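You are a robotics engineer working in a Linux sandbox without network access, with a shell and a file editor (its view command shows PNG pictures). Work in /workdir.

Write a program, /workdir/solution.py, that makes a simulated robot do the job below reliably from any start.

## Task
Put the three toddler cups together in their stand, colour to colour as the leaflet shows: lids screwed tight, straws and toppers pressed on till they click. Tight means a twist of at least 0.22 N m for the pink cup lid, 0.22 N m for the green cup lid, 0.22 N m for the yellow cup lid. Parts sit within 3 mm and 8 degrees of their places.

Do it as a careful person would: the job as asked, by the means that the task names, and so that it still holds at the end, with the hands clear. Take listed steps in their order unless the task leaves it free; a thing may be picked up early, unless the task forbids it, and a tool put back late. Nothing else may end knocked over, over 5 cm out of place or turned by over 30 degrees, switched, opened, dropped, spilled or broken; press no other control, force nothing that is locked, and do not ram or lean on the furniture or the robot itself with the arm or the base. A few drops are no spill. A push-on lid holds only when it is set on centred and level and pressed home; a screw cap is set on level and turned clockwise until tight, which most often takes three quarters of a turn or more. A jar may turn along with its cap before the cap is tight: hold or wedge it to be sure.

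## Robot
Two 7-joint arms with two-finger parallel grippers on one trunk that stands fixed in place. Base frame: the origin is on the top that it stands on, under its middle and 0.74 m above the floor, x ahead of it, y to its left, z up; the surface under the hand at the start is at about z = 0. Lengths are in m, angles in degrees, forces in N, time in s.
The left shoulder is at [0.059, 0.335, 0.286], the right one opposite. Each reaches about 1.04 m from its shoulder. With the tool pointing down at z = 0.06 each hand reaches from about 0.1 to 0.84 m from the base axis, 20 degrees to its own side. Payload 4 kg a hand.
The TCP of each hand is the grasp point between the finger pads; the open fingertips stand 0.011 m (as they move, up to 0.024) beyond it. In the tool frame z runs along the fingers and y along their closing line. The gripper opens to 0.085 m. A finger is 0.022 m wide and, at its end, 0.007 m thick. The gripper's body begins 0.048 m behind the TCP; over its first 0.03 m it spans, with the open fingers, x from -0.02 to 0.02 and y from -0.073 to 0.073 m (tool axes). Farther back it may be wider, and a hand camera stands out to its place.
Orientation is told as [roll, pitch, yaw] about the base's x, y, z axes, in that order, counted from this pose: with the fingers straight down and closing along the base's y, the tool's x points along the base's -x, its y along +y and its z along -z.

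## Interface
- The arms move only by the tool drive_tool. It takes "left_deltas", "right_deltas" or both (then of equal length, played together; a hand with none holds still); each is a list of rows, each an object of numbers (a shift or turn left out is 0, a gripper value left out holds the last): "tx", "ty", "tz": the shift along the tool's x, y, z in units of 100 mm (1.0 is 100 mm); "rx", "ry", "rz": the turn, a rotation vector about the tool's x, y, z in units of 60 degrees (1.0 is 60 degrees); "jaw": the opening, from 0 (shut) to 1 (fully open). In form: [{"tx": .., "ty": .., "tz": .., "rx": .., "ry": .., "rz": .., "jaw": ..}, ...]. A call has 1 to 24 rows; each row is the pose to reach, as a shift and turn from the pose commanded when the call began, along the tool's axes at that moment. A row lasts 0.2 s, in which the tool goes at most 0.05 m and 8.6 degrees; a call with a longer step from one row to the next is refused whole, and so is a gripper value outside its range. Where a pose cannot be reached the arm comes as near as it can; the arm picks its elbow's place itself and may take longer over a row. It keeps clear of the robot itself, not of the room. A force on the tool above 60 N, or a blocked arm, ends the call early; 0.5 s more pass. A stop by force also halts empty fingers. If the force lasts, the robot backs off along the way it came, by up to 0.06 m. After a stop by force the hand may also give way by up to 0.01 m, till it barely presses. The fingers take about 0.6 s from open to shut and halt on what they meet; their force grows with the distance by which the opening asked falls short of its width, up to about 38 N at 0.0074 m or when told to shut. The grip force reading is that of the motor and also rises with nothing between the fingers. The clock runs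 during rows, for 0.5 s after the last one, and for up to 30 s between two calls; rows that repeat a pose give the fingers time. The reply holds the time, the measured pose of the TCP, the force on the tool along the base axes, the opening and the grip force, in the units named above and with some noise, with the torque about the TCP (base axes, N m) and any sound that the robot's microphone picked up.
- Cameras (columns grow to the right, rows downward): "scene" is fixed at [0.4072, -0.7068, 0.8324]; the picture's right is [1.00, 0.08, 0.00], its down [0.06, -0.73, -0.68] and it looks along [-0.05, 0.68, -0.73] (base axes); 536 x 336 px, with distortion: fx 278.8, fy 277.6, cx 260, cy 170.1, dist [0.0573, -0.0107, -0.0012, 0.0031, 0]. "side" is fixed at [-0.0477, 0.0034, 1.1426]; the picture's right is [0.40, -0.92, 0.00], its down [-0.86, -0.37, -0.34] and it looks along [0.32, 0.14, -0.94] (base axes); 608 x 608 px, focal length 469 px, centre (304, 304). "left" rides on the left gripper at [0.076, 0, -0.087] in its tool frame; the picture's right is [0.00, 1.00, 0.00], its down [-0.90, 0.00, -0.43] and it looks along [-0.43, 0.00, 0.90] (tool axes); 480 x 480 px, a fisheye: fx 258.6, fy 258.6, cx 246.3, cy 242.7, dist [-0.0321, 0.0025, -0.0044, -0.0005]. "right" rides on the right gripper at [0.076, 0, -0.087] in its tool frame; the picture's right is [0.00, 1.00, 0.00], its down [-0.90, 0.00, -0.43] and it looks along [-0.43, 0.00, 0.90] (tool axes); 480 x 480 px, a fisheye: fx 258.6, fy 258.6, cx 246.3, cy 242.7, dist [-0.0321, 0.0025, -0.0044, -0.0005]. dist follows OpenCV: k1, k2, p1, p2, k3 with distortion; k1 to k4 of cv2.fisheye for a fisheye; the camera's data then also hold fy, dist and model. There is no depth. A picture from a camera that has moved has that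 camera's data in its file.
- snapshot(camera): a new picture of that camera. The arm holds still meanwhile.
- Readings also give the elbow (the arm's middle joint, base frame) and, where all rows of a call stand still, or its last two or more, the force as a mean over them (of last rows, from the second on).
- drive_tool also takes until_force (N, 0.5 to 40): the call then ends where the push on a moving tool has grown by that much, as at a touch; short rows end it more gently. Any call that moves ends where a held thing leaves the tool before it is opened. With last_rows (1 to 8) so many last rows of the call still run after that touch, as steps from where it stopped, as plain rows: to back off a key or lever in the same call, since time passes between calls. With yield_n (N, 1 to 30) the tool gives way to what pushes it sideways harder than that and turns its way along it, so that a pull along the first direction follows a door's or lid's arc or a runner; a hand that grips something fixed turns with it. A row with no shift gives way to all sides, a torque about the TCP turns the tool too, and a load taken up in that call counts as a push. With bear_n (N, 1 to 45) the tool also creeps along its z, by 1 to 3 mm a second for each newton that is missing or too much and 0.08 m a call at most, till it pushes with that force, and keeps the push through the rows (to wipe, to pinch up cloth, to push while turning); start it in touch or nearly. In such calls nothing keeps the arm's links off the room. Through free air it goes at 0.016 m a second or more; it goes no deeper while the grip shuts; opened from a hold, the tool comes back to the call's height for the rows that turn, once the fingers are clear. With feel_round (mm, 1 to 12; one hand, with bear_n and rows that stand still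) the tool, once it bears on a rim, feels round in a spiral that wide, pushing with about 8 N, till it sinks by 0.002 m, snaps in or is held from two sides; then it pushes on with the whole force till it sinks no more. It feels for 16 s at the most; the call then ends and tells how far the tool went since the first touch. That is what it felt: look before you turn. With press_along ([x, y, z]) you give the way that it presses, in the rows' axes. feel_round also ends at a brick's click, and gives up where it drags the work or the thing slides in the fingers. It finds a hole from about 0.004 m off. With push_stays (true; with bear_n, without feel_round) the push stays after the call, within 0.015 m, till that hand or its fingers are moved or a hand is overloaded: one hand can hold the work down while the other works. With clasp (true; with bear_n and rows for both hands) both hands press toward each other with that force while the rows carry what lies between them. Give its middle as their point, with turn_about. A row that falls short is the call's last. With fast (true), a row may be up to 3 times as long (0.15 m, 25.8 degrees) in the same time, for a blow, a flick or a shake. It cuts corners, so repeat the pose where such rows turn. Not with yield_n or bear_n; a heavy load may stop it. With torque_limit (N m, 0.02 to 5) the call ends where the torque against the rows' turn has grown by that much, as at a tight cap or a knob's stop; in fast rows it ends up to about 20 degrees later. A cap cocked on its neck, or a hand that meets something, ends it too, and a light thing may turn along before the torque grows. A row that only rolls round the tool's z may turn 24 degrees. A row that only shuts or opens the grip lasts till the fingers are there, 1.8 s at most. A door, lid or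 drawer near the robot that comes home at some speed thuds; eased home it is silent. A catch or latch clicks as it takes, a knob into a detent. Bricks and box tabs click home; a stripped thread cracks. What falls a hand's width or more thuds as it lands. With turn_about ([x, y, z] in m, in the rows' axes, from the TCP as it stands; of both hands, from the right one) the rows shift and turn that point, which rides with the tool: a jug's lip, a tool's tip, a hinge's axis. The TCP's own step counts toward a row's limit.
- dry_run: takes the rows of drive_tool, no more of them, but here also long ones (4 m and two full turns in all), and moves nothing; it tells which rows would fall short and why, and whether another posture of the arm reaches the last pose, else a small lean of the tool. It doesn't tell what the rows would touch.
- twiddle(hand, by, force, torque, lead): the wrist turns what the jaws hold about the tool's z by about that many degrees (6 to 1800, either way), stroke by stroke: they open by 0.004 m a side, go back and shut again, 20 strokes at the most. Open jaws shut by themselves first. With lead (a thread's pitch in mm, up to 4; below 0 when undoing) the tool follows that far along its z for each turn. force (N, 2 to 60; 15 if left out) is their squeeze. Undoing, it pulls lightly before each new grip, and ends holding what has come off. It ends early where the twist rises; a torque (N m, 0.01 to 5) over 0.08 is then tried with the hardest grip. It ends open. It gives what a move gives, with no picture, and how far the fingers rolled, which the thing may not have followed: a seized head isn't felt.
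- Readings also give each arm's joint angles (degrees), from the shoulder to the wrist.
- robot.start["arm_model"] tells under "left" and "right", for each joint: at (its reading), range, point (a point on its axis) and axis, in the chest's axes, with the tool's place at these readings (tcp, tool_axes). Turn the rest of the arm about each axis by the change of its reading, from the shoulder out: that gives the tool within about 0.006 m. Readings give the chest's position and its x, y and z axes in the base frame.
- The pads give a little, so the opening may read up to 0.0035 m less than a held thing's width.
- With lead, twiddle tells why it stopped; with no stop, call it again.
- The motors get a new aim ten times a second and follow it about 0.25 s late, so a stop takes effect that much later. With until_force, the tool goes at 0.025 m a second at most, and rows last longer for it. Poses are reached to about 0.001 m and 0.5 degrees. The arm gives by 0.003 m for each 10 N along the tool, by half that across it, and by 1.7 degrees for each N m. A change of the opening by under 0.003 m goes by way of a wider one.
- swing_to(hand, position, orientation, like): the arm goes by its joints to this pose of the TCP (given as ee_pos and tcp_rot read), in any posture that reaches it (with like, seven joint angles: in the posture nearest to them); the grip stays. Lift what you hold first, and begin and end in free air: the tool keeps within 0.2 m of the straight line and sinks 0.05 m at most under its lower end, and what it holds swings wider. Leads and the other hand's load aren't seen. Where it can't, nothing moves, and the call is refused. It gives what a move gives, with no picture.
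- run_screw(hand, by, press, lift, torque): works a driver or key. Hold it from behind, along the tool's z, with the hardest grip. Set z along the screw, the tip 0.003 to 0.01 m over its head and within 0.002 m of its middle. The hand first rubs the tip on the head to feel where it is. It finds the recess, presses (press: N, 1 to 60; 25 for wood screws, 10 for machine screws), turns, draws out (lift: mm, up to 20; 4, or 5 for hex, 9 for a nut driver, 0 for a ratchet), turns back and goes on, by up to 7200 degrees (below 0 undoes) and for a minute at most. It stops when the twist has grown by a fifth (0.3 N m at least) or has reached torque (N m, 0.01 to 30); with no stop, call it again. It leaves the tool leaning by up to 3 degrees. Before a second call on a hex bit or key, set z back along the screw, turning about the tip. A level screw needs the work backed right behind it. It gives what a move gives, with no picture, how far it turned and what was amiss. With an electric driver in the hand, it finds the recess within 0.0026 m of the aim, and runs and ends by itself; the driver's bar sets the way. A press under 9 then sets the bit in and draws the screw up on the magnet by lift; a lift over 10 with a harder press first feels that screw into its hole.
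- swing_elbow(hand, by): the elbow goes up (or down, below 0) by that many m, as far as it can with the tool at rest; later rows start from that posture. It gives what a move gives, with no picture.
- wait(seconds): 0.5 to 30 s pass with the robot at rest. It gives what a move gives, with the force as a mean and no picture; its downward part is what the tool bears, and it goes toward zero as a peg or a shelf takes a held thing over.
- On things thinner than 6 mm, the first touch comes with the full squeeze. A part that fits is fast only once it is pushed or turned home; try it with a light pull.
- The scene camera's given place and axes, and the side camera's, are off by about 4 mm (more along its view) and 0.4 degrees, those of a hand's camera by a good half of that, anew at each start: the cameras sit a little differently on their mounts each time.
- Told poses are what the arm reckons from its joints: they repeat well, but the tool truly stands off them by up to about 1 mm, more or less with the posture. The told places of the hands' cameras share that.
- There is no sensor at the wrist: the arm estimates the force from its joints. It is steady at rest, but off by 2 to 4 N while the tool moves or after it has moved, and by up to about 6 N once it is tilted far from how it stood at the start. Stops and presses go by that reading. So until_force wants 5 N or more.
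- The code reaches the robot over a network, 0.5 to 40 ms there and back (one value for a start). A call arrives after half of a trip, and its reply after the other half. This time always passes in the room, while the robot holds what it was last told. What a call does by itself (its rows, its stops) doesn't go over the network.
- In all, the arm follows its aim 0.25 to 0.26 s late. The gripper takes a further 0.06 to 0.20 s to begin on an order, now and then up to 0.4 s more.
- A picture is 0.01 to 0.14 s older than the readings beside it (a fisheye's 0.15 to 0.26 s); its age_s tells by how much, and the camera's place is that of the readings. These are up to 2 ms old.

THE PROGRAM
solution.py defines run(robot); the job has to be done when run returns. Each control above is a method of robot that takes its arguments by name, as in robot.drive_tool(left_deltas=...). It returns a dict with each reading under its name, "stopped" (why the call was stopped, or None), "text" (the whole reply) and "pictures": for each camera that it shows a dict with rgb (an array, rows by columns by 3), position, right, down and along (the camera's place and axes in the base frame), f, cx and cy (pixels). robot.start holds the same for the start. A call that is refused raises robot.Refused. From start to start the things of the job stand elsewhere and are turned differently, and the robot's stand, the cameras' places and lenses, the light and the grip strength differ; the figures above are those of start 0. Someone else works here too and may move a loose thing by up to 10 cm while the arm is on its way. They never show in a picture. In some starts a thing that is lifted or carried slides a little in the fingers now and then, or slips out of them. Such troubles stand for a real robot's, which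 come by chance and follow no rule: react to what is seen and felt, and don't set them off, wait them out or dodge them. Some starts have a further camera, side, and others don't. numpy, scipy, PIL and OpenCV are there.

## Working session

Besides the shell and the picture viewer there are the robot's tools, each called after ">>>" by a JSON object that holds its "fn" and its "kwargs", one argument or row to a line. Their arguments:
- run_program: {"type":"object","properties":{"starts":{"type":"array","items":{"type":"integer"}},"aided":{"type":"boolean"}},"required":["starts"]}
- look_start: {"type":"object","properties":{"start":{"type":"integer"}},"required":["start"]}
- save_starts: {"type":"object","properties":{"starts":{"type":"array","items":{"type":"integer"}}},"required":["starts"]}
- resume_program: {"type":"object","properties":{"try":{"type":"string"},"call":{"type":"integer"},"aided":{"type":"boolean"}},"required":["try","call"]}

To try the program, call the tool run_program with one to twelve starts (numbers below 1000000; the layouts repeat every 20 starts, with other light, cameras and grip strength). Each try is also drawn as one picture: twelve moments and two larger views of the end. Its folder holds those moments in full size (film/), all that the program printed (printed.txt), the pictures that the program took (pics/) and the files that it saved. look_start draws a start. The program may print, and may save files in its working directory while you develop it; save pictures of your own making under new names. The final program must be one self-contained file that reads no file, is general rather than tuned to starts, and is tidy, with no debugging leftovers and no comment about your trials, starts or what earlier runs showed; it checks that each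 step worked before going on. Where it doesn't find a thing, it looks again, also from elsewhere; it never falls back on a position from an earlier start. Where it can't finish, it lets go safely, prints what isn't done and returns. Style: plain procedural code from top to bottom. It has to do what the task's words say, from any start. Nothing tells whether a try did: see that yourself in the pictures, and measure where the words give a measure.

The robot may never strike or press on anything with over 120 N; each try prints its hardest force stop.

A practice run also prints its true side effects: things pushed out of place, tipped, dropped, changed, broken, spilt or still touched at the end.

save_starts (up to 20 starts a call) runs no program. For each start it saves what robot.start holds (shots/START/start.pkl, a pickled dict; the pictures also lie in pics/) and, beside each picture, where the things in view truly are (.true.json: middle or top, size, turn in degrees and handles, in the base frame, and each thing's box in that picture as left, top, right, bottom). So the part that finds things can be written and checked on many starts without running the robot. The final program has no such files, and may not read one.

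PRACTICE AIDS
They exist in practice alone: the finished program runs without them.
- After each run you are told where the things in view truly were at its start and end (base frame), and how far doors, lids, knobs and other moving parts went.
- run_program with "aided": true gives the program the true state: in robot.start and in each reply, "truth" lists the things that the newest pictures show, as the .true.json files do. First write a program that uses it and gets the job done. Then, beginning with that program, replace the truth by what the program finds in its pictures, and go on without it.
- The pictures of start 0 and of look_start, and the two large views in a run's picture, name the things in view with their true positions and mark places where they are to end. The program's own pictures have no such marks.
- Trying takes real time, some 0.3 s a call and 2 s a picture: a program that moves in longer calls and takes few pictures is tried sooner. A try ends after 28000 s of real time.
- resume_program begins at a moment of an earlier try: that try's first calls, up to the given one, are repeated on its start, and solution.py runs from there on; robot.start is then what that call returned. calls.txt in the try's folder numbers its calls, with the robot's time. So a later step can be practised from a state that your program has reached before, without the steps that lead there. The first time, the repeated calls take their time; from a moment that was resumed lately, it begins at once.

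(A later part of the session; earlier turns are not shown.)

```bash
cd /workdir && cat src/a_head.py src/f_arm.py
```

```text
"""Puts three toddler cups together in their stand, colour to colour.

The hand cameras survey the table; every part is then measured from close by, carried along a
checked path, measured again in the fingers, set in place under force control and looked at.
Lengths are in m, forces in N, angles in degrees unless a name says otherwise.
"""
import cv2
import numpy as np
from scipy import ndimage
from scipy.optimize import least_squares
from scipy.sparse.csgraph import dijkstra
from scipy.spatial.transform import Rotation

HANDS = ("left", "right")
COLOURS = ("pink", "green", "yellow")
STEPS = ("boot", "cup", "seal", "lid", "straw", "topper")
UP = np.array([0.0, 0.0, 1.0])

# Each part is round: its profile runs (height, radius) from the middle of its foot, round the
# outside and into its mouth.
PROFILES = {
    "boot": [(0, 0), (0, .0289), (.0336, .0289), (.0336, .0265), (.004, .0265)],
    "cup": [(0, 0), (0, .026), (.0785, .026), (.080, .0243), (.094, .0243), (.094, .0215), (.078, .0215)],
    "seal": [(0, 0), (0, .004), (.080, .004), (.080, .021), (.085, .021), (.085, .0242),
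             (.0875, .0242), (.0875, .007), (.0985, .007), (.0985, 0)],
    "lid": [(0, 0), (0, .0289), (.0183, .0289), (.028, .0122), (.036, .0122), (.036, .0077), (.028, .0077)],
    "straw": [(0, 0), (0, .0072), (.0095, .0072), (.0095, .0115), (.017, .0115), (.018, .004),
              (.0517, .004), (.0517, .0025), (.045, .0025)],
    "topper": [(0, 0), (0, .0115), (.015, .0115), (.017, .0107), (.021, .0131), (.026, .014),
               (.031, .0131), (.036, .0098), (.039, .0052), (.040, 0)],
    "ring": [(0, 0), (0, .035), (.012, .035), (.012, .030), (0, .030)],
}

# The room that each part takes up, as cylinders (from height, to height, radius).
BULK = {
    "boot": [(0, .034, .029)],
    "cup": [(0, .095, .026)],
    "seal": [(0, .080, .004), (.080, .0875, .0242), (.0875, .0985, .007)],
    "lid": [(0, .022, .029), (.022, .027, .022), (.027, .037, .012)],
    "straw": [(0, .009, .0072), (.009, .018, .0115), (.018, .052, .004)],
    "topper": [(0, .057, .014)],
}

# How each part can come to rest: the angles of its axis from upright.
RESTS = {"boot": (0, 90, 180), "cup": (0, 90, 180), "seal": (76,), "lid": (0, 90, 148, 180),
         "straw": (0, 102), "topper": (0, 88)}

# Where the pads may hold a part: from height, to height, the width there, and a cost.
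HOLDS = {
    "boot": [(.015, .034, .058, 0)],
    "cup": [(.056, .095, .052, 0)],
    "seal": [(.0887, .0985, .014, 0), (.05, .078, .008, 20)],
    "lid": [(.004, .020, .058, 0), (.029, .037, .024, 60)],
    "straw": [(.0195, .052, .008, 0)],
    "topper": [(.017, .036, .028, 0)],
}
CUP_WAIST = [(.04, .077, .052, 0)]

# Heights in the stand of a part's foot: when seated, when it first can catch, when it hangs clear.
SEATED = {"boot": .014, "cup": .018, "seal": .029, "lid": .101, "straw": .129, "topper": .167}
ENTRY = {"boot": .026, "cup": .048, "seal": .033, "lid": .1165, "straw": .138, "topper": .181}
HOVER = {"boot": .042, "cup": .064, "seal": .129, "lid": .144, "straw": .154, "topper": .197}
LID_SET_ON = .107
HOME_WITHIN = {"boot": .005, "cup": .006, "seal": .0025, "lid": .004}
# The height of the opening that takes each part, and the height on the part from which it then shows.
MOUTH = {"boot": .026, "cup": .048, "seal": .113, "lid": .12, "straw": .138, "topper": .15}
SHOWS_FROM = {"boot": .013, "cup": .05, "seal": .084, "lid": .004, "straw": .018, "topper": .001}
CLICKING = ("straw", "topper")

STAND_OFF, LIFT = .05, .05     # how far the hand stands back from a part, and lifts it
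CRUISE = .115                  # above this height the hand passes over anything loose
PEEP = .05                     # the least opening at which the camera sees well between the fingers
LID_OPENING, RUN_DOWN, TIGHTENING_STROKE = .07, 620, 20
TIGHT, TIGHT_ENOUGH = .5, .33  # N m: the twist aimed at, and the least if the cup slips in the fingers
FAINT_MATCH, LEAST_MATCH, SURE_MATCH = .25, .36, .4
TRIES = 7
SURVEY = {"left": [(.25, .52), (.39, .52), (.39, .3), (.39, .09), (.25, .09), (.27, .3)],
          "right": [(.27, -.42), (.39, -.42), (.39, -.26), (.39, -.08), (.25, -.08), (.27, -.26)]}

# The stand: three rings in a row, and a coloured dot beside each.
PITCH, DOT_TO_RING, DOT_RADIUS, PLATE_TOP, RING_TOP = .1, .046, .006, .014, .026

# The furniture on the table.
TRAY_HALF, TRAY_FLOOR, TRAY_RIM = np.array([.168, .138]), .004, .008
LEAFLET_FACE, LEAFLET_HALF, LEAFLET_TOP = np.array([-.866, 0, .5]), .22, .272

world = {}
rng = np.random.default_rng(1)


# ---------------------------------------------------------------- geometry

def unit(v):
    v = np.asarray(v, float)
    return v / (np.linalg.norm(v, axis=-1, keepdims=True) + 1e-12)


def norm(v):
    return np.linalg.norm(v, axis=-1)


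def heading(degrees):
    a = np.radians(degrees)
    return np.stack([np.cos(a), np.sin(a), np.zeros_like(a)], -1)


def bearing(v):
    return np.degrees(np.arctan2(v[..., 1], v[..., 0]))


def turn(axis, degrees):
    return Rotation.from_rotvec(np.radians(degrees)[..., None] * axis).as_matrix()


def angle_between(a, b):
    return np.degrees(np.arccos(np.clip(np.sum(a * b, -1), -1, 1)))


def across(axis):
    """Two unit vectors square to an axis and to each other."""
    first = unit(np.cross(axis, UP if abs(axis[2]) < .9 else [1, 0, 0]))
    return first, np.cross(axis, first)


def circle(axis, count):
    """Unit vectors evenly round an axis."""
    angles = np.linspace(0, 2 * np.pi, count, endpoint=False)
    return np.c_[np.cos(angles), np.sin(angles)] @ across(axis)


def level_grid(xs, ys, z):
    return np.stack(np.broadcast_arrays(xs[:, None], ys[None, :], z), -1)


def at_height(point, z):
    return np.array([point[0], point[1], z])


def in_base(frame, point):
    """A point given in a frame on the table (x, y, heading), in the base frame."""
    return at_height(frame, 0) + np.asarray(point) @ turn(UP, frame[2]).T


def in_frame(frame, point):
    return (point - at_height(frame, 0)) @ turn(UP, frame[2])
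# ---------------------------------------------------------------- the arms

SIDE = {"left": 1, "right": -1}
UPPER_ARM, FOREARM, HAND_LENGTH = .4208, .3143, .3095
# The first limit keeps the wrist before the trunk; the sixth keeps it from straightening and flipping over.
JOINT_LOW = np.array([-125, -126, -175, 2, -175, 6, -175])
JOINT_HIGH = np.array([125, 126, 175, 145, 175, 117, 175])
CAMERA = np.array([.076, 0, -.087])
FULL_OPENING, PAD_HALF = .085, .011
FINGERS_DOWN = np.diag([-1.0, 1.0, -1.0])


def other(hand):
    return HANDS[1 - HANDS.index(hand)]


def shoulder(hand):
    return np.array([.06, .33 * SIDE[hand], .2858])


def joint_signs(hand):
    s = SIDE[hand]
    return np.array([-s, 1, s, 1, s, 1, s])


def spin(axis, radians):
    """Rotation matrices about the base's y (1) or z (2) axis."""
    i, j = (axis + 1) % 3, (axis + 2) % 3
    m = np.zeros(np.shape(radians) + (3, 3))
    m[..., axis, axis] = 1
    m[..., i, i] = m[..., j, j] = np.cos(radians)
    m[..., j, i], m[..., i, j] = np.sin(radians), -np.sin(radians)
    return m


def forward(hand, joints):
    """Elbow, wrist, TCP and tool axes at these joint angles."""
    a = np.moveaxis(np.radians(joints) * joint_signs(hand), -1, 0)
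    upper = spin(2, a[0]) @ spin(1, a[1])
    fore = upper @ spin(2, a[2]) @ spin(1, a[3])
    axes = fore @ spin(2, a[4]) @ spin(1, a[5]) @ spin(2, a[6] + np.pi)
    elbow = shoulder(hand) + UPPER_ARM * upper[..., 2]
    wrist = elbow + FOREARM * fore[..., 2]
    return elbow, wrist, wrist + HAND_LENGTH * axes[..., 2], axes


def postures(hand, tcp, axes, elbows=(0, -30, 30, -60, 60)):
    """Joint angles for a pose, with several elbows; NaN where there are none."""
    reach = (tcp - HAND_LENGTH * axes[..., 2] - shoulder(hand))[..., None, :]
    twist = np.radians(elbows)
    with np.errstate(invalid="ignore"):
        bend = np.arccos((norm(reach) ** 2 - UPPER_ARM ** 2 - FOREARM ** 2) / (2 * UPPER_ARM * FOREARM))
        out, up = FOREARM * np.sin(bend), UPPER_ARM + FOREARM * np.cos(bend)
        flat = norm(reach[..., :2])
        aside = np.arcsin(out * np.sin(twist) / flat)
        pan = np.arctan2(reach[..., 1], reach[..., 0]) - aside
        lean = np.arctan2(flat * np.cos(aside), reach[..., 2]) - np.arctan2(out * np.cos(twist), up)
        fore = spin(2, pan) @ spin(1, lean) @ spin(2, twist) @ spin(1, bend)
        m = np.swapaxes(fore, -1, -2) @ (axes * [-1, -1, 1])[..., None, :, :]
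        joints = np.stack(np.broadcast_arrays(
            pan, lean, twist, bend, np.arctan2(m[..., 1, 2], m[..., 0, 2]),
            np.arccos(np.clip(m[..., 2, 2], -1, 1)), np.arctan2(m[..., 2, 1], -m[..., 2, 0])), -1)
        return (np.degrees(joints) * joint_signs(hand) + 180) % 360 - 180


def strain(joints):
    """A cost that grows near the joint limits and is infinite at them."""
    margin = np.minimum(joints - JOINT_LOW, JOINT_HIGH - joints) / [2, 1, 2, 1, 2, 1, 2]
    cost = (np.clip(22 - margin, 0, None) ** 2).sum(-1) / 6 + .25 * np.abs(joints[..., 2])
    return np.where(margin.min(-1) > 4, cost + .1 * np.abs(joints[..., 4]), np.inf)


def travel(a, b):
    difference = np.abs(a - b)
    return difference.max(-1) + .1 * difference.sum(-1)


def tool_axes(fingers, closing):
    return np.stack(np.broadcast_arrays(np.cross(closing, fingers), closing, fingers), -1)


def leaning(azimuth, tilt):
    """Tool axes with the camera toward this azimuth, and the hand leant that way by the tilt."""
    azimuth, tilt = np.broadcast_arrays(azimuth, np.radians(tilt))
    fingers = -np.sin(tilt)[..., None] * heading(azimuth) - np.cos(tilt)[..., None] * UP
    return tool_axes(fingers, heading(azimuth - 90))


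def fingertip(opening):
    """How far the fingertips stand beyond the TCP."""
    return np.sqrt(.0575 ** 2 - (opening / 2 - .0057) ** 2) - .033


def hand_spheres(opening):
    """The gripper, its camera and the wrist as spheres (x, y, z, radius) in tool axes."""
    y, z = opening / 2, fingertip(opening)
    finger = [(x, y + .0035, z - .003, .0037) for x in (-.008, -.0027, .0027, .008)]
    finger += [(x, y + .0065, z - back, .007) for x in (-.0047, .0047) for back in (.012, .021, .031)]
    finger += [(0, y + .012, z - .044, .014), (0, y + .017, z - .056, .016), (0, y / 2 + .033, -.075, .023),
               (0, .025, -.072, .023), (.06, .018, -.165, .033)]
    body = [(0, 0, -.07, .022), (0, 0, -.11, .045), (.079, 0, -.098, .026), (.05, 0, -.122, .024)]
    body += [(0, 0, -back, .052) for back in (.15, .19, .23, .27, .31)]
    return np.array(finger + [(x, -y, z, r) for x, y, z, r in finger] + body)


def load_spheres(kind, pose):
    """A held part as small spheres over its skin, in the axes of its pose."""
    points = [pose[0] + z * pose[1] + (r - .004) * circle(pose[1], 10 if r > .008 else 2)
              for low, high, r in BULK[kind] for z in np.linspace(low, high, int((high - low) / .025) + 2)]
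    points = np.concatenate(points)
    return np.c_[points, np.full(len(points), .004)]


def carried(spheres, tcp, axes):
    return spheres[:, :3] @ np.swapaxes(axes, -1, -2) + tcp[..., None, :]


def link_spheres(hand, joints):
    elbow, wrist = (p[..., None, :] for p in forward(hand, joints)[:2])
    share = np.linspace(0, 1, 6)[:, None]
    return np.concatenate([elbow + .5 * share * (shoulder(hand) - elbow), wrist + share * (elbow - wrist)], -2)


# ---------------------------------------------------------------- what stands in the way

def part_cylinders(kind, pose, margin=0.):
    return [rod(pose[0] + pose[1] * (low - margin), pose[0] + pose[1] * (high + margin), r + margin)
            for low, high, r in BULK[kind]]


def rod(start, end, radius):
    start, end = np.array(start), np.array(end)
    return [*(start + end) / 2, *unit(end - start), norm(end - start) / 2, radius]


def slab(xs, ys, zs, frame=np.zeros(3)):
    """A box given by its spans in a frame (x, y, heading): middle, half sizes and axes."""
    spans = np.array([xs, ys, zs])
    return in_base(frame, spans.mean(1)), np.ptp(spans, axis=1) / 2, turn(UP, frame[2])


def pegs():
    """The rack's pegs: top and radius."""
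    return [(in_base(world["trays"][0], [ahead, aside, top]), radius) for aside in (-.089, 0, .089)
            for ahead, top, radius in ((.105, .040, .008), (-.102, .015, .0115))]


def solids(cylinders):
    return np.reshape(cylinders, (-1, 8)), [], np.zeros((0, 4))


def obstacles(hand=None, without=None, partner=None):
    """Cylinders, boxes and spheres that one hand must avoid; partner is the other arm's posture."""
    cylinders = [rod((0, 0, 0), (0, 0, .1), .056), rod((-.003, 0, .1), (-.2, 0, .94), .03)]
    cylinders += [rod(at_height(shoulder(h), 0), at_height(shoulder(h), .36), .054) for h in HANDS]
    boxes = [slab((-9, 9), (-9, 9), (-9, 0)), slab((-.125, .072), (-.035, .035), (.06, .127))]
    if "corner" in world:
        x, y = world["corner"]
        boxes += [slab((x - .008, 9), (-9, 9), (-9, 9)), slab((-9, 9), (y + 1.29, 9), (-9, 9)),
                  slab((x - .16, 9), (-9, y - .08), (-9, 9)), slab((-9, x - .085), (y + 1.081, 9), (-9, .128))]
        x, y = TRAY_HALF
        for tray in world["trays"]:
            boxes += [slab((-x, x), (-y, y), (0, TRAY_FLOOR), tray)]
            boxes += [slab(xs, ys, (0, TRAY_RIM), tray) for way in (1, -1) for xs, ys in
                      (((way * x, way * (x - .007)), (-y, y)), ((-x, x), (way * y, way * (y - .007))))]
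        cylinders += [rod(at_height(top, 0), top, radius + .002) for top, radius in pegs()]
    if "stand" in world:
        cylinders += [rod(ring_place(colour, 0), ring_place(colour, RING_TOP), .035) for colour in COLOURS]
        boxes += [slab((-.15, .15), (-.056, .044), (0, PLATE_TOP), world["stand"])]
    for part in world["parts"]:
        if part["pose"] is not None and part is not without:
            cylinders += part_cylinders(part["kind"], part["pose"], .002 * (not part["seated"]))
    spheres = np.zeros((0, 4))
    if hand:
        joints = joints_of(other(hand)) if partner is None else partner
        own = hand_spheres(world["readings"][other(hand) + "_width"])
        links = link_spheres(other(hand), joints)
        spheres = np.r_[np.c_[carried(own, *forward(other(hand), joints)[2:]), own[:, 3] + .004][own[:, 3] > .005],
                        np.c_[links, np.full(len(links), .075)]]
    return np.array(cylinders), boxes, spheres


def distance(points, things):
    """The distance from each point to the nearest obstacle, exact up to about 0.1."""
    cylinders, boxes, spheres = things
    flat = np.nan_to_num(points.reshape(-1, 3))
    least = np.full(len(flat), .2)
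    for middle, half, axes in boxes:
        gap = np.abs((flat - middle) @ axes) - half
        least = np.minimum(least, np.where(gap.max(1) > 0, norm(np.maximum(gap, 0)), gap.max(1)))
    if "leaflet" in world:
        off = flat - at_height(world["leaflet"], 0)
        gap = np.c_[off @ LEAFLET_FACE - .008, np.abs(off[:, 1]) - LEAFLET_HALF, off[:, 2] - LEAFLET_TOP]
        least = np.minimum(least, np.where(gap.max(1) > 0, np.maximum(.8 * norm(np.maximum(gap, 0)), gap.max(1)),
                                           gap.max(1)))
    square = (flat ** 2).sum(1)[:, None]
    low, high = flat.min(0) - .1, flat.max(0) + .1
    for shapes in (cylinders, spheres):
        size = shapes[:, -2:].sum(1) if shapes is cylinders else shapes[:, 3]
        shapes = shapes[((shapes[:, :3] > low - size[:, None]) & (shapes[:, :3] < high + size[:, None])).all(1)]
        apart = square - 2 * flat @ shapes[:, :3].T + (shapes[:, :3] ** 2).sum(1)
        if shapes.shape[1] == 4:
            gaps = np.sqrt(np.abs(apart)) - shapes[:, 3]
        else:
            along = flat @ shapes[:, 3:6].T - (shapes[:, :3] * shapes[:, 3:6]).sum(1)
            radial, axial = np.sqrt(np.abs(apart - along ** 2)) - shapes[:, 7], np.abs(along) - shapes[:, 6]
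            gaps = np.maximum(np.maximum(radial, axial), np.sqrt(np.maximum(radial, 0) ** 2 + np.maximum(axial, 0) ** 2)
                              - (np.maximum(radial, axial) < 0))
        least = np.minimum(least, gaps.min(1, initial=1))
    return least.reshape(points.shape[:-1])


def hand_clearance(spheres, tcp, axes, things):
    return (distance(carried(spheres, tcp, axes), things) - spheres[:, 3]).min(-1)


def arm_clearance(hand, joints, things):
    return distance(link_spheres(hand, joints), things).min(-1) - .062


def in_sight(eye, point, things, short=.035):
    """Whether nothing stands between a camera and a point."""
    steps = np.arange(short, norm(eye - point) - .03, .008)
    return len(steps) == 0 or distance(point + steps[:, None] * unit(eye - point), things).min() > 0
```

View /workdir/v/a.png

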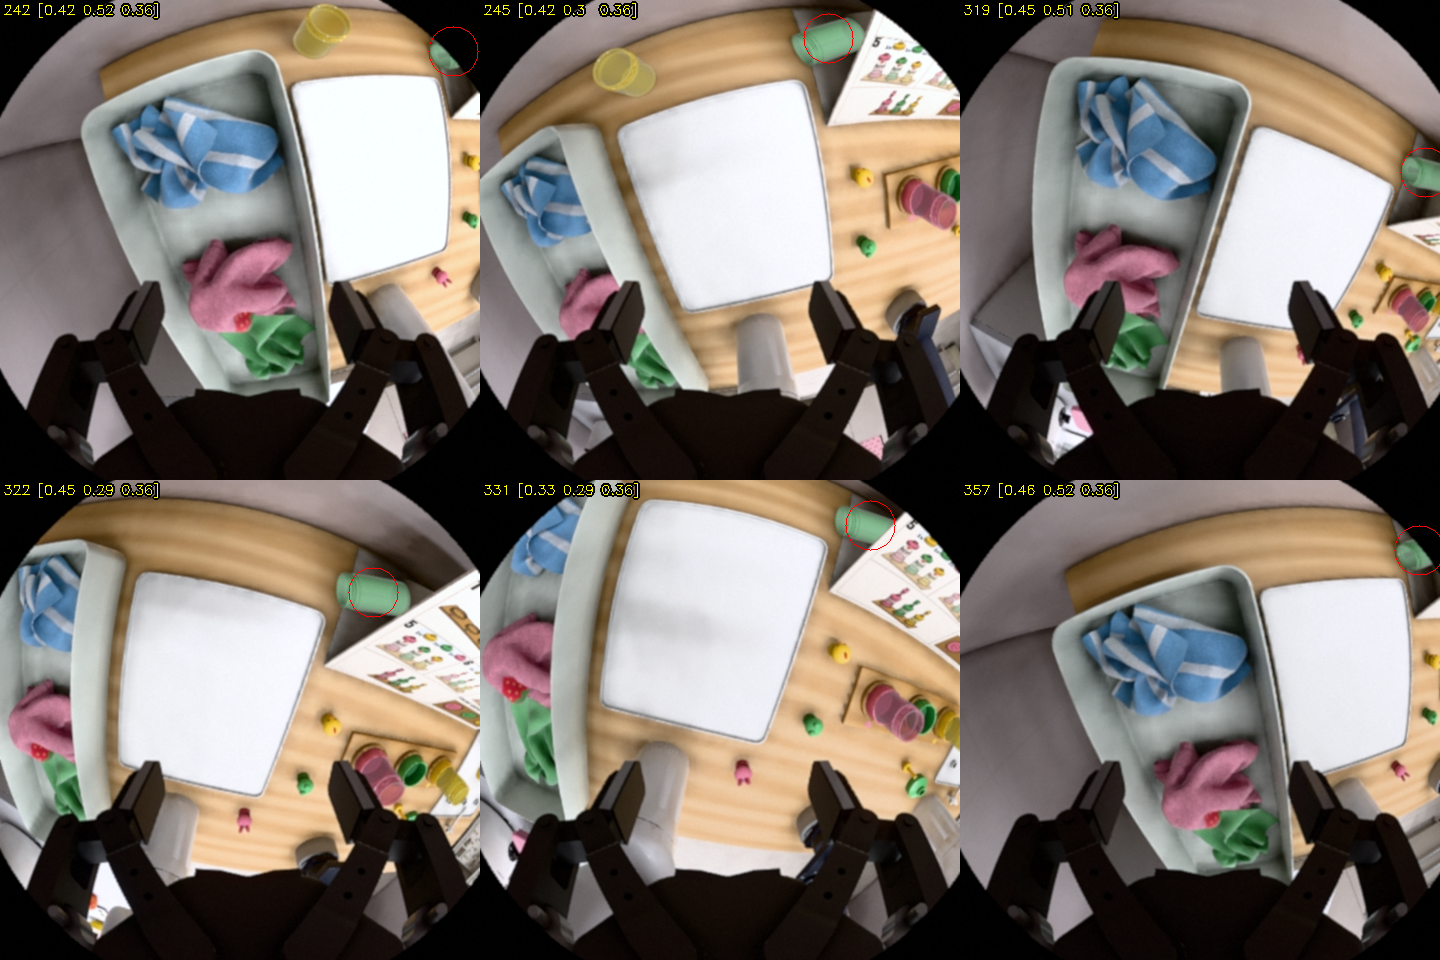

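```bash
cd /workdir && cat src/h_move.py src/i_plan.py
```

```text
# ---------------------------------------------------------------- moving
# Whatever goes wrong on the way raises RuntimeError; the main loop recovers from it.

def command(name, **arguments):
    reply = getattr(world["robot"], name)(**arguments)
    if "left_ee_pos" in reply:
        world["readings"] = reply
    if "snap" in reply["text"] and world["current"]:
        world["current"]["clicked"] = True
    reason = reply.get("stopped") or ""
    if any(words in reason for words in ("left the tool", "blocked", "passed its limit")):
        raise RuntimeError(reason)
    return reply


def attempt(step, *arguments):
    """Runs a step; tells what went wrong, and returns whether it worked."""
    try:
        step(*arguments)
    except (RuntimeError, world["robot"].Refused) as trouble:
        part = world["current"]
        print(f"{part['colour']} {part['kind']}:" if part else "Setback:", trouble)
        return False
    return True


def joints_of(hand):
    return np.array(world["readings"][hand + "_joint angles"])


def opening_of(hand):
    return world["readings"][hand + "_width"]


def look(hand):
    command("wait", seconds=.5)
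    return make_view(hand, command("snapshot", camera=hand)["pictures"][hand], world["readings"])


def set_opening(hand, opening):
    command("drive_tool", **{hand + "_deltas": [{"jaw": float(min(1, opening / FULL_OPENING))}]})


def drive(hand, tcp, axes, step=.02, **options):
    """Moves the tool in a straight line, by this step a row."""
    start, start_axes = tool_pose(hand)
    shift, twist = (tcp - start) @ start_axes, Rotation.from_matrix(start_axes.T @ axes).as_rotvec(degrees=True)
    count = int(np.clip(np.ceil(max(norm(shift) / step, norm(twist) / 4)), 1, 24))
    whole = np.r_[shift / .1, twist / 60]
    rows = [dict(zip(("tx", "ty", "tz", "rx", "ry", "rz"), (whole * (k + 1) / count).tolist())) for k in range(count)]
    return command("drive_tool", **{hand + "_deltas": rows}, **options)


def roll(hand, degrees, step, **options):
    """Turns the tool about its own axis, clockwise as seen from the wrist."""
    count = int(np.clip(np.ceil(abs(degrees) / step), 1, 24))
    rows = [{"rz": float(degrees / 60 * (k + 1) / count)} for k in range(count)]
    return command("drive_tool", **{hand + "_deltas": rows}, **options)


def rise(hand, by, step=.012, **options):
    tcp, axes = tool_pose(hand)
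    return drive(hand, tcp + by * UP, axes, step, **options)


def is_near(hand, tcp, axes, metres, degrees):
    here, here_axes = tool_pose(hand)
    return norm(here - tcp) < metres and angle_between(here_axes.T, axes.T).max() < degrees


def align(hand, tcp, axes, tries=3):
    """Brings the tool exactly to a pose close by."""
    for _ in range(tries):
        if not is_near(hand, tcp, axes, .00025, .2):
            drive(hand, tcp, axes)


def hand_shape(hand):
    """The hand and what it holds, as spheres in tool axes."""
    loads = [load_spheres(part["kind"], part["in hand"]) for part in world["parts"] if part["holder"] == hand]
    return np.concatenate([hand_spheres(opening_of(hand))] + loads)


def keeps_aloft(hand, tcp, axes, way):
    """Whether the hand stays high, and a load over the table, except close by the ends of a way."""
    points, ends = carried(way["spheres"], tcp, axes), way["ends"]
    climb = 2 * np.clip(norm((points[..., None, :, :] - ends)[..., :2]) - .03, 0, None)
    lowest = CRUISE + way["spheres"][:, 3]
    if any(part["holder"] == hand for part in world["parts"]):
        lowest = np.where(on_table(tcp)[..., None], lowest, np.inf)
    return (points[..., 2] > np.minimum((ends[..., 2] + climb).min(-2) - .012, lowest)).all(-1) | way["low"]


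def swing_is_clear(hand, start, end, offset, way):
    """Whether the arm can go from one posture to another; offset is the model's error at the first."""
    spheres, things, margin = way["spheres"], way["things"], way["margin"]
    share = np.linspace(0, 1, int(travel(start, end) / 1.5) + 4)[:, None]
    joints = start + share * (end - start)
    tcp, axes = forward(hand, joints)[2:]
    tcp = tcp + (1 - share) * offset
    bulge = norm(np.cross(tcp - tcp[0], unit(tcp[-1] - tcp[0]))).max()
    if bulge > .16 or tcp[:, 2].min() < tcp[[0, -1], 2].min() - .035 or not keeps_aloft(hand, tcp, axes, way).all():
        return False
    strides = norm(np.diff(carried(spheres[-1:], tcp, axes)[:, 0], axis=0)) + norm(np.diff(tcp, axis=0))
    gone = np.r_[0, np.cumsum(strides)] / 2
    for room, enough in ((hand_clearance(spheres, tcp, axes, things), margin),
                         (arm_clearance(hand, joints, things), .005)):
        needed = np.minimum(room[0] + 7 * margin * gone, room[-1] + 7 * margin * (gone[-1] - gone)) - .002
        if (room < np.minimum(needed, enough)).any():
            return False
    return True


def nearest_posture(hand, tcp, axes, like):
    """The easiest posture for a pose, coming from another; and its cost, infinite if there is none."""
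    options = postures(hand, tcp, axes)
    cost = np.nan_to_num(strain(options) + travel(options, like), nan=np.inf, posinf=np.inf)
    best = cost.argmin(-1)[..., None]
    return np.take_along_axis(options, best[..., None], -2)[..., 0, :], cost.min(-1)


def waypoints(hand, start, goal, way, count):
    """Roomy postures above and round the two ends of a way, and between them."""
    groups = [start + rng.uniform(-.1, 1.1, (8 * count, 1)) * (goal - start) + rng.normal(0, 20, (8 * count, 7))]
    for end in (start, goal):
        tcp, axes = forward(hand, end)[2:]
        shifts = rng.normal(0, .04, (4 * count, 3)) + rng.uniform(0, .2, (4 * count, 1)) * (UP - axes[:, 2]) / 2
        turns = rng.normal(0, 10, (4 * count, 3))
        shifts[:4], turns[:4] = np.outer([.03, .07, .12, .2], UP), 0
        axes = Rotation.from_rotvec(turns, degrees=True).as_matrix() @ axes
        groups.append(nearest_posture(hand, tcp + shifts, axes, end)[0])
    stops = []
    for group, margins, most in zip(groups, (2, 1, 1), (count, count // 3, count // 3)):
        group = group[np.isfinite(strain(group))]
        group = group[keeps_aloft(hand, *forward(hand, group)[2:], way)][:3 * most]
        if len(group):
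            roomy = hand_clearance(way["spheres"], *forward(hand, group)[2:], way["things"]) > margins * way["margin"]
            stops += list(group[roomy & (arm_clearance(hand, group, way["things"]) > .005)][:most])
    return stops


def route(hand, goal, margin, count, low, direct):
    """Postures to swing through, one after another, from here to the goal; or None."""
    start, spheres = joints_of(hand), hand_shape(hand)
    ends = np.array([carried(spheres, *pose) for pose in (tool_pose(hand), forward(hand, goal)[2:])])
    way = {"spheres": spheres, "things": obstacles(hand), "margin": margin, "ends": ends, "low": low}
    offset = tool_pose(hand)[0] - forward(hand, start)[2]
    if direct and swing_is_clear(hand, start, goal, offset, way):
        return [goal]
    nodes = np.array([start, goal] + waypoints(hand, start, goal, way, count))
    cost = travel(nodes[:, None], nodes[None]) + 15
    cost[0, 1] = np.inf
    clear = set()
    for _ in range(15 * count):
        before = dijkstra(cost, indices=0, return_predecessors=True)[1]
        path = [1]
        while path[0] > 0:
            path.insert(0, before[path[0]])
        if path[0] < 0:
            return None
        for a, b in zip(path, path[1:]):
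            if (a, b) in clear or swing_is_clear(hand, nodes[a], nodes[b], offset * (a == 0), way):
                clear.add((a, b))
            else:
                cost[a, b] = cost[b, a] = np.inf
                break
        else:
            return list(nodes[path[1:]])
    return None


def go(hand, tcp, axes, like=None):
    """Swings the arm to a pose in free air, along a clear way."""
    goal, cost = nearest_posture(hand, tcp, axes, joints_of(hand) if like is None else like)
    if not np.isfinite(cost):
        raise RuntimeError("a pose is out of reach")
    if travel(goal, joints_of(hand)) < 10 and is_near(hand, tcp, axes, .002, 2):
        return
    if hand_clearance(hand_shape(hand), tcp, axes, obstacles(hand)) < -.001:
        raise RuntimeError("there is no room for the hand")
    direct = True
    for margin, count, low in ((.02, 40, False), (.012, 60, False), (.012, 60, True), (.008, 90, True),
                               (.006, 90, True)):
        path = route(hand, goal, margin, count, low, direct)
        try:
            for joints in path or ():
                position, turned = forward(hand, joints)[2:]
                orientation = Rotation.from_matrix(turned @ FINGERS_DOWN).as_euler("xyz", degrees=True)
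                command("swing_to", hand=hand, position=position.tolist(), orientation=orientation.tolist(),
                        like=joints.tolist())
        except world["robot"].Refused:
            direct, path = False, None
        if path:
            return
    raise RuntimeError("there is no clear way for the arm")


def parked(hand):
    """The pose and posture in which an arm waits."""
    tcp, axes = np.array([.29, .5 if hand == "left" else -.42, .34]), leaning(0, 0)
    return tcp, axes, postures(hand, tcp, axes)[0]


def park(hand):
    go(hand, *parked(hand))


def ready(hand, opening):
    """Gets the other arm out of the way, and opens this hand where there is room for that."""
    park(other(hand))
    if abs(opening_of(hand) - opening) > .003:
        room = hand_clearance(hand_spheres(opening), *tool_pose(hand), obstacles(hand))
        if opening > opening_of(hand) and room < 0:
            park(hand)
        set_opening(hand, opening)
# ---------------------------------------------------------------- choosing grips and viewpoints

def grips_of(kind, holds=None):
    """Ways to hold a part: its pose in tool axes, its width there, the hand's lean and a cost."""
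    grips = []
    for low, high, width, cost in holds or HOLDS[kind]:
        tip = fingertip(width)
        corners = np.array([(x, 0, tip - z) for x in (-PAD_HALF, PAD_HALF) for z in (0, .02)])
        for lean in np.arange(-135, 136, 15):
            axis = np.array([np.sin(np.radians(lean)), 0, -np.cos(np.radians(lean))])
            blind = 20 * (kind == "seal" and 0 < lean < 75)   # its disc would hide its tube from the camera
            for aside, depth in ((0, .007), (-.006, .004), (.006, .004)) if lean else ((0, .007),):
                anchor = np.array([aside, 0, tip - depth])
                for extra in (0, .005):
                    foot = anchor - axis * (low + extra + ((anchor - corners) @ axis).max())
                    line = foot + np.arange(low, high, .001)[:, None] * axis
                    bite = np.sum((np.abs(line[:, 0]) < PAD_HALF - .0005) & (line[:, 2] < tip - .0005))
                    ball = foot + .026 * axis
                    if bite >= 7 and (kind != "topper" or abs(ball[0]) < .007 and ball[2] < tip - .004):
                        grips.append({"in hand": (foot, axis), "width": width, "lean": abs(lean),
                                      "cost": cost + blind + 2 * max(0, 14 - bite) + 1000 * (extra + abs(aside))})
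    return grips


def tilt_cost(degrees):
    return .6 * degrees + .008 * degrees ** 2


def tool_on(pose, in_hand, closing):
    """The tool's pose when it holds a part at this pose, with its closing line as near to this as can be."""
    def frame(axis, line):
        line = unit(line - axis * (line @ axis)[..., None])
        return tool_axes(axis, line)

    axes = frame(pose[1], np.asarray(closing, float)) @ frame(in_hand[1], np.array([0, 1., 0])).T
    return pose[0] - axes @ in_hand[0], axes


def split_at(things, point):
    """Obstacles as two sets: what lies flat or stands right under a point, and the rest."""
    cylinders, boxes, spheres = things
    under = norm(cylinders[:, :2] - point[:2]) < .008
    flat = [box for box in boxes if box[0][2] + box[1][2] < RING_TOP]
    tall = [box for box in boxes if box[0][2] + box[1][2] >= RING_TOP]
    return (cylinders[under], flat, spheres[:0]), (cylinders[~under], tall, spheres)


def crowding(spheres, tcp, axes, support, hazards):
    """A cost that grows as the hand nears a hazard, and is infinite where it touches anything."""
    points = carried(spheres, tcp, axes)
    room = distance(points, hazards) - spheres[:, 3]
    free = (room.min(-1) > 0) & ((distance(points, support) - spheres[:, 3]).min(-1) > 0)
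    return np.where(free, 10 * (np.clip(1 - room / .012, 0, 1) ** 2).sum(-1), np.inf)


def stances(hand, kind, pose, grip, lift, things):
    """The ways for one hand to stand at a part with this grip, come up to it and lift it."""
    tcp, axes = tool_on(pose, grip["in hand"], circle(pose[1], 24))
    fingers = axes[:, :, 2]
    ends = [tcp, tcp - STAND_OFF * fingers, tcp + lift * UP]
    joints = [postures(hand, end, axes) for end in ends]
    cost = np.max([strain(q) for q in joints], 0) + tilt_cost(angle_between(fingers, -UP))[:, None]
    cost[fingers[:, 2] > -.1] = np.inf
    usable = np.isfinite(cost).any(1)
    if not usable.any():
        return None
    tcp, axes, fingers, cost, joints = tcp[usable], axes[usable], fingers[usable], cost[usable], joints[0][usable]
    shut, sets = hand_spheres(grip["width"]), split_at(things, pose[0])
    tight = np.max([crowding(shut, tcp + share * lift * UP, axes, *sets) for share in (0, .5, 1)], 0)
    openings = np.minimum(grip["width"] + np.array([.018, .009]), FULL_OPENING)
    wide = [extra + np.max([crowding(hand_spheres(opening), tcp, axes, *sets),
                            crowding(hand_spheres(opening), tcp - .3 * STAND_OFF * fingers, axes, *sets),
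                            crowding(hand_spheres(max(opening, PEEP)), tcp - STAND_OFF * fingers, axes, *sets)], 0)
            for opening, extra in zip(openings, (0, 12))]
    cost = cost + np.maximum(tight, np.min(wide, 0))[:, None]
    i, k = np.nonzero(np.isfinite(cost))
    room = arm_clearance(hand, joints[i, k], things) if len(i) else np.zeros(0)
    i, k, room = i[room > 0], k[room > 0], room[room > 0]
    if not len(i):
        return None
    return {"closing": axes[i, :, 1], "joints": joints[i, k], "opening": openings[np.argmin(wide, 0)][i],
            "cost": cost[i, k] + 800 * np.clip(.04 - room, 0, 1)}


def stance_at(options, k):
    return {key: values[k] for key, values in options.items()}


def lift_for(part):
    """How far a loose part has to be lifted to hang clear."""
    foot = part["pose"][0]
    in_ring = any(norm((foot - ring_place(colour, 0))[:2]) < .025 for colour in COLOURS)
    return max(LIFT, in_ring * (HOVER[part["kind"]] - foot[2]))


def plan_carry(part, goal, lift):
    """The best hand, grip and two stances for taking a part to a goal pose; or None."""
    kind, best = part["kind"], None
    things = {hand: obstacles(hand, part_of(kind, part["colour"]), parked(other(hand))[2]) for hand in HANDS}

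    def least_cost(grip):
        tilts = [abs(angle_between(pose[1], UP) - grip["lean"]) for pose in (part["pose"], goal)]
        return grip["cost"] + sum(map(tilt_cost, tilts))

    for grip in sorted(grips_of(kind), key=least_cost):
        if least_cost(grip) > (best["cost"] - 20 if best else 300):
            break
        body = solids(part_cylinders(kind, grip["in hand"]))
        if hand_clearance(hand_spheres(grip["width"] + .009), np.zeros(3), np.eye(3), body) < -.0005:
            continue
        for hand in HANDS:
            pick = stances(hand, kind, part["pose"], grip, lift_for(part), things[hand])
            put = pick and stances(hand, kind, goal, grip, lift, things[hand])
            if not put:
                continue
            way = travel(pick["joints"], joints_of(hand))
            beyond = max(0, -SIDE[hand] * part["pose"][0][1] - .15)
            cost = (pick["cost"] + .1 * way - 15 * (way < 25) + 400 * beyond)[:, None] + put["cost"] + grip["cost"]
            cost += .2 * travel(pick["joints"][:, None], put["joints"]) + 50 * part["failed with"].count(hand)
            i, j = np.unravel_index(cost.argmin(), cost.shape)
            if not best or cost[i, j] < best["cost"]:
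                best = {"hand": hand, "grip": grip, "cost": cost[i, j],
                        "pick": stance_at(pick, i), "put": stance_at(put, j)}
    return best


def plan_put(part, goal, lift, like):
    """The stance for putting a held part down as it now sits in the fingers."""
    hand = part["holder"]
    put = stances(hand, part["kind"], goal, part, lift, obstacles(hand))
    if not put:
        raise RuntimeError("it sits badly in the fingers")
    return stance_at(put, (put["cost"] + .5 * travel(put["joints"], like)).argmin())


def viewpoint(hand, part, target, axes, like, aside=0., slant=0.):
    """Where the tool, turned this way, best stands for a close look at a point of a part; or None."""
    spheres, things, screens = hand_shape(hand), obstacles(hand), obstacles(hand, part)
    pitch, sideways, far = (grid.ravel() for grid in np.meshgrid(
        np.radians([-22, -12, 0, 10, 22, 32, 42]), [-.3, -.15, 0, .15, .3], np.arange(.14, .33, .02)))
    rays = unit(np.stack([-np.sin(pitch), sideways, np.cos(pitch)], -1))
    tcp = target - (far[:, None] * rays + CAMERA) @ axes.T
    joints, effort = nearest_posture(hand, tcp, axes, like)
    cost = 600 * far + .3 * effort + 60 * np.abs(np.abs(sideways) - aside)
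    cost += (.5 + slant / 20) * np.abs(angle_between(rays @ axes.T, -UP) - slant)
    cost += 1500 * np.clip(CRUISE + .01 - tcp[:, 2], 0, 1) * all(it["holder"] != hand for it in world["parts"])
    own = np.zeros((0, 8)), [], spheres[spheres[:, 2] > -.05] + [0, 0, 0, .015]
    for k in np.argsort(cost):
        if (np.isfinite(cost[k]) and hand_clearance(spheres, tcp[k], axes, things) > .018
                and arm_clearance(hand, joints[k], things) > .005
                and in_sight(CAMERA, CAMERA + far[k] * rays[k], own, .01)
                and in_sight(tcp[k] + axes @ CAMERA, target, screens)):
            return tcp[k], axes, joints[k]
    return None
```

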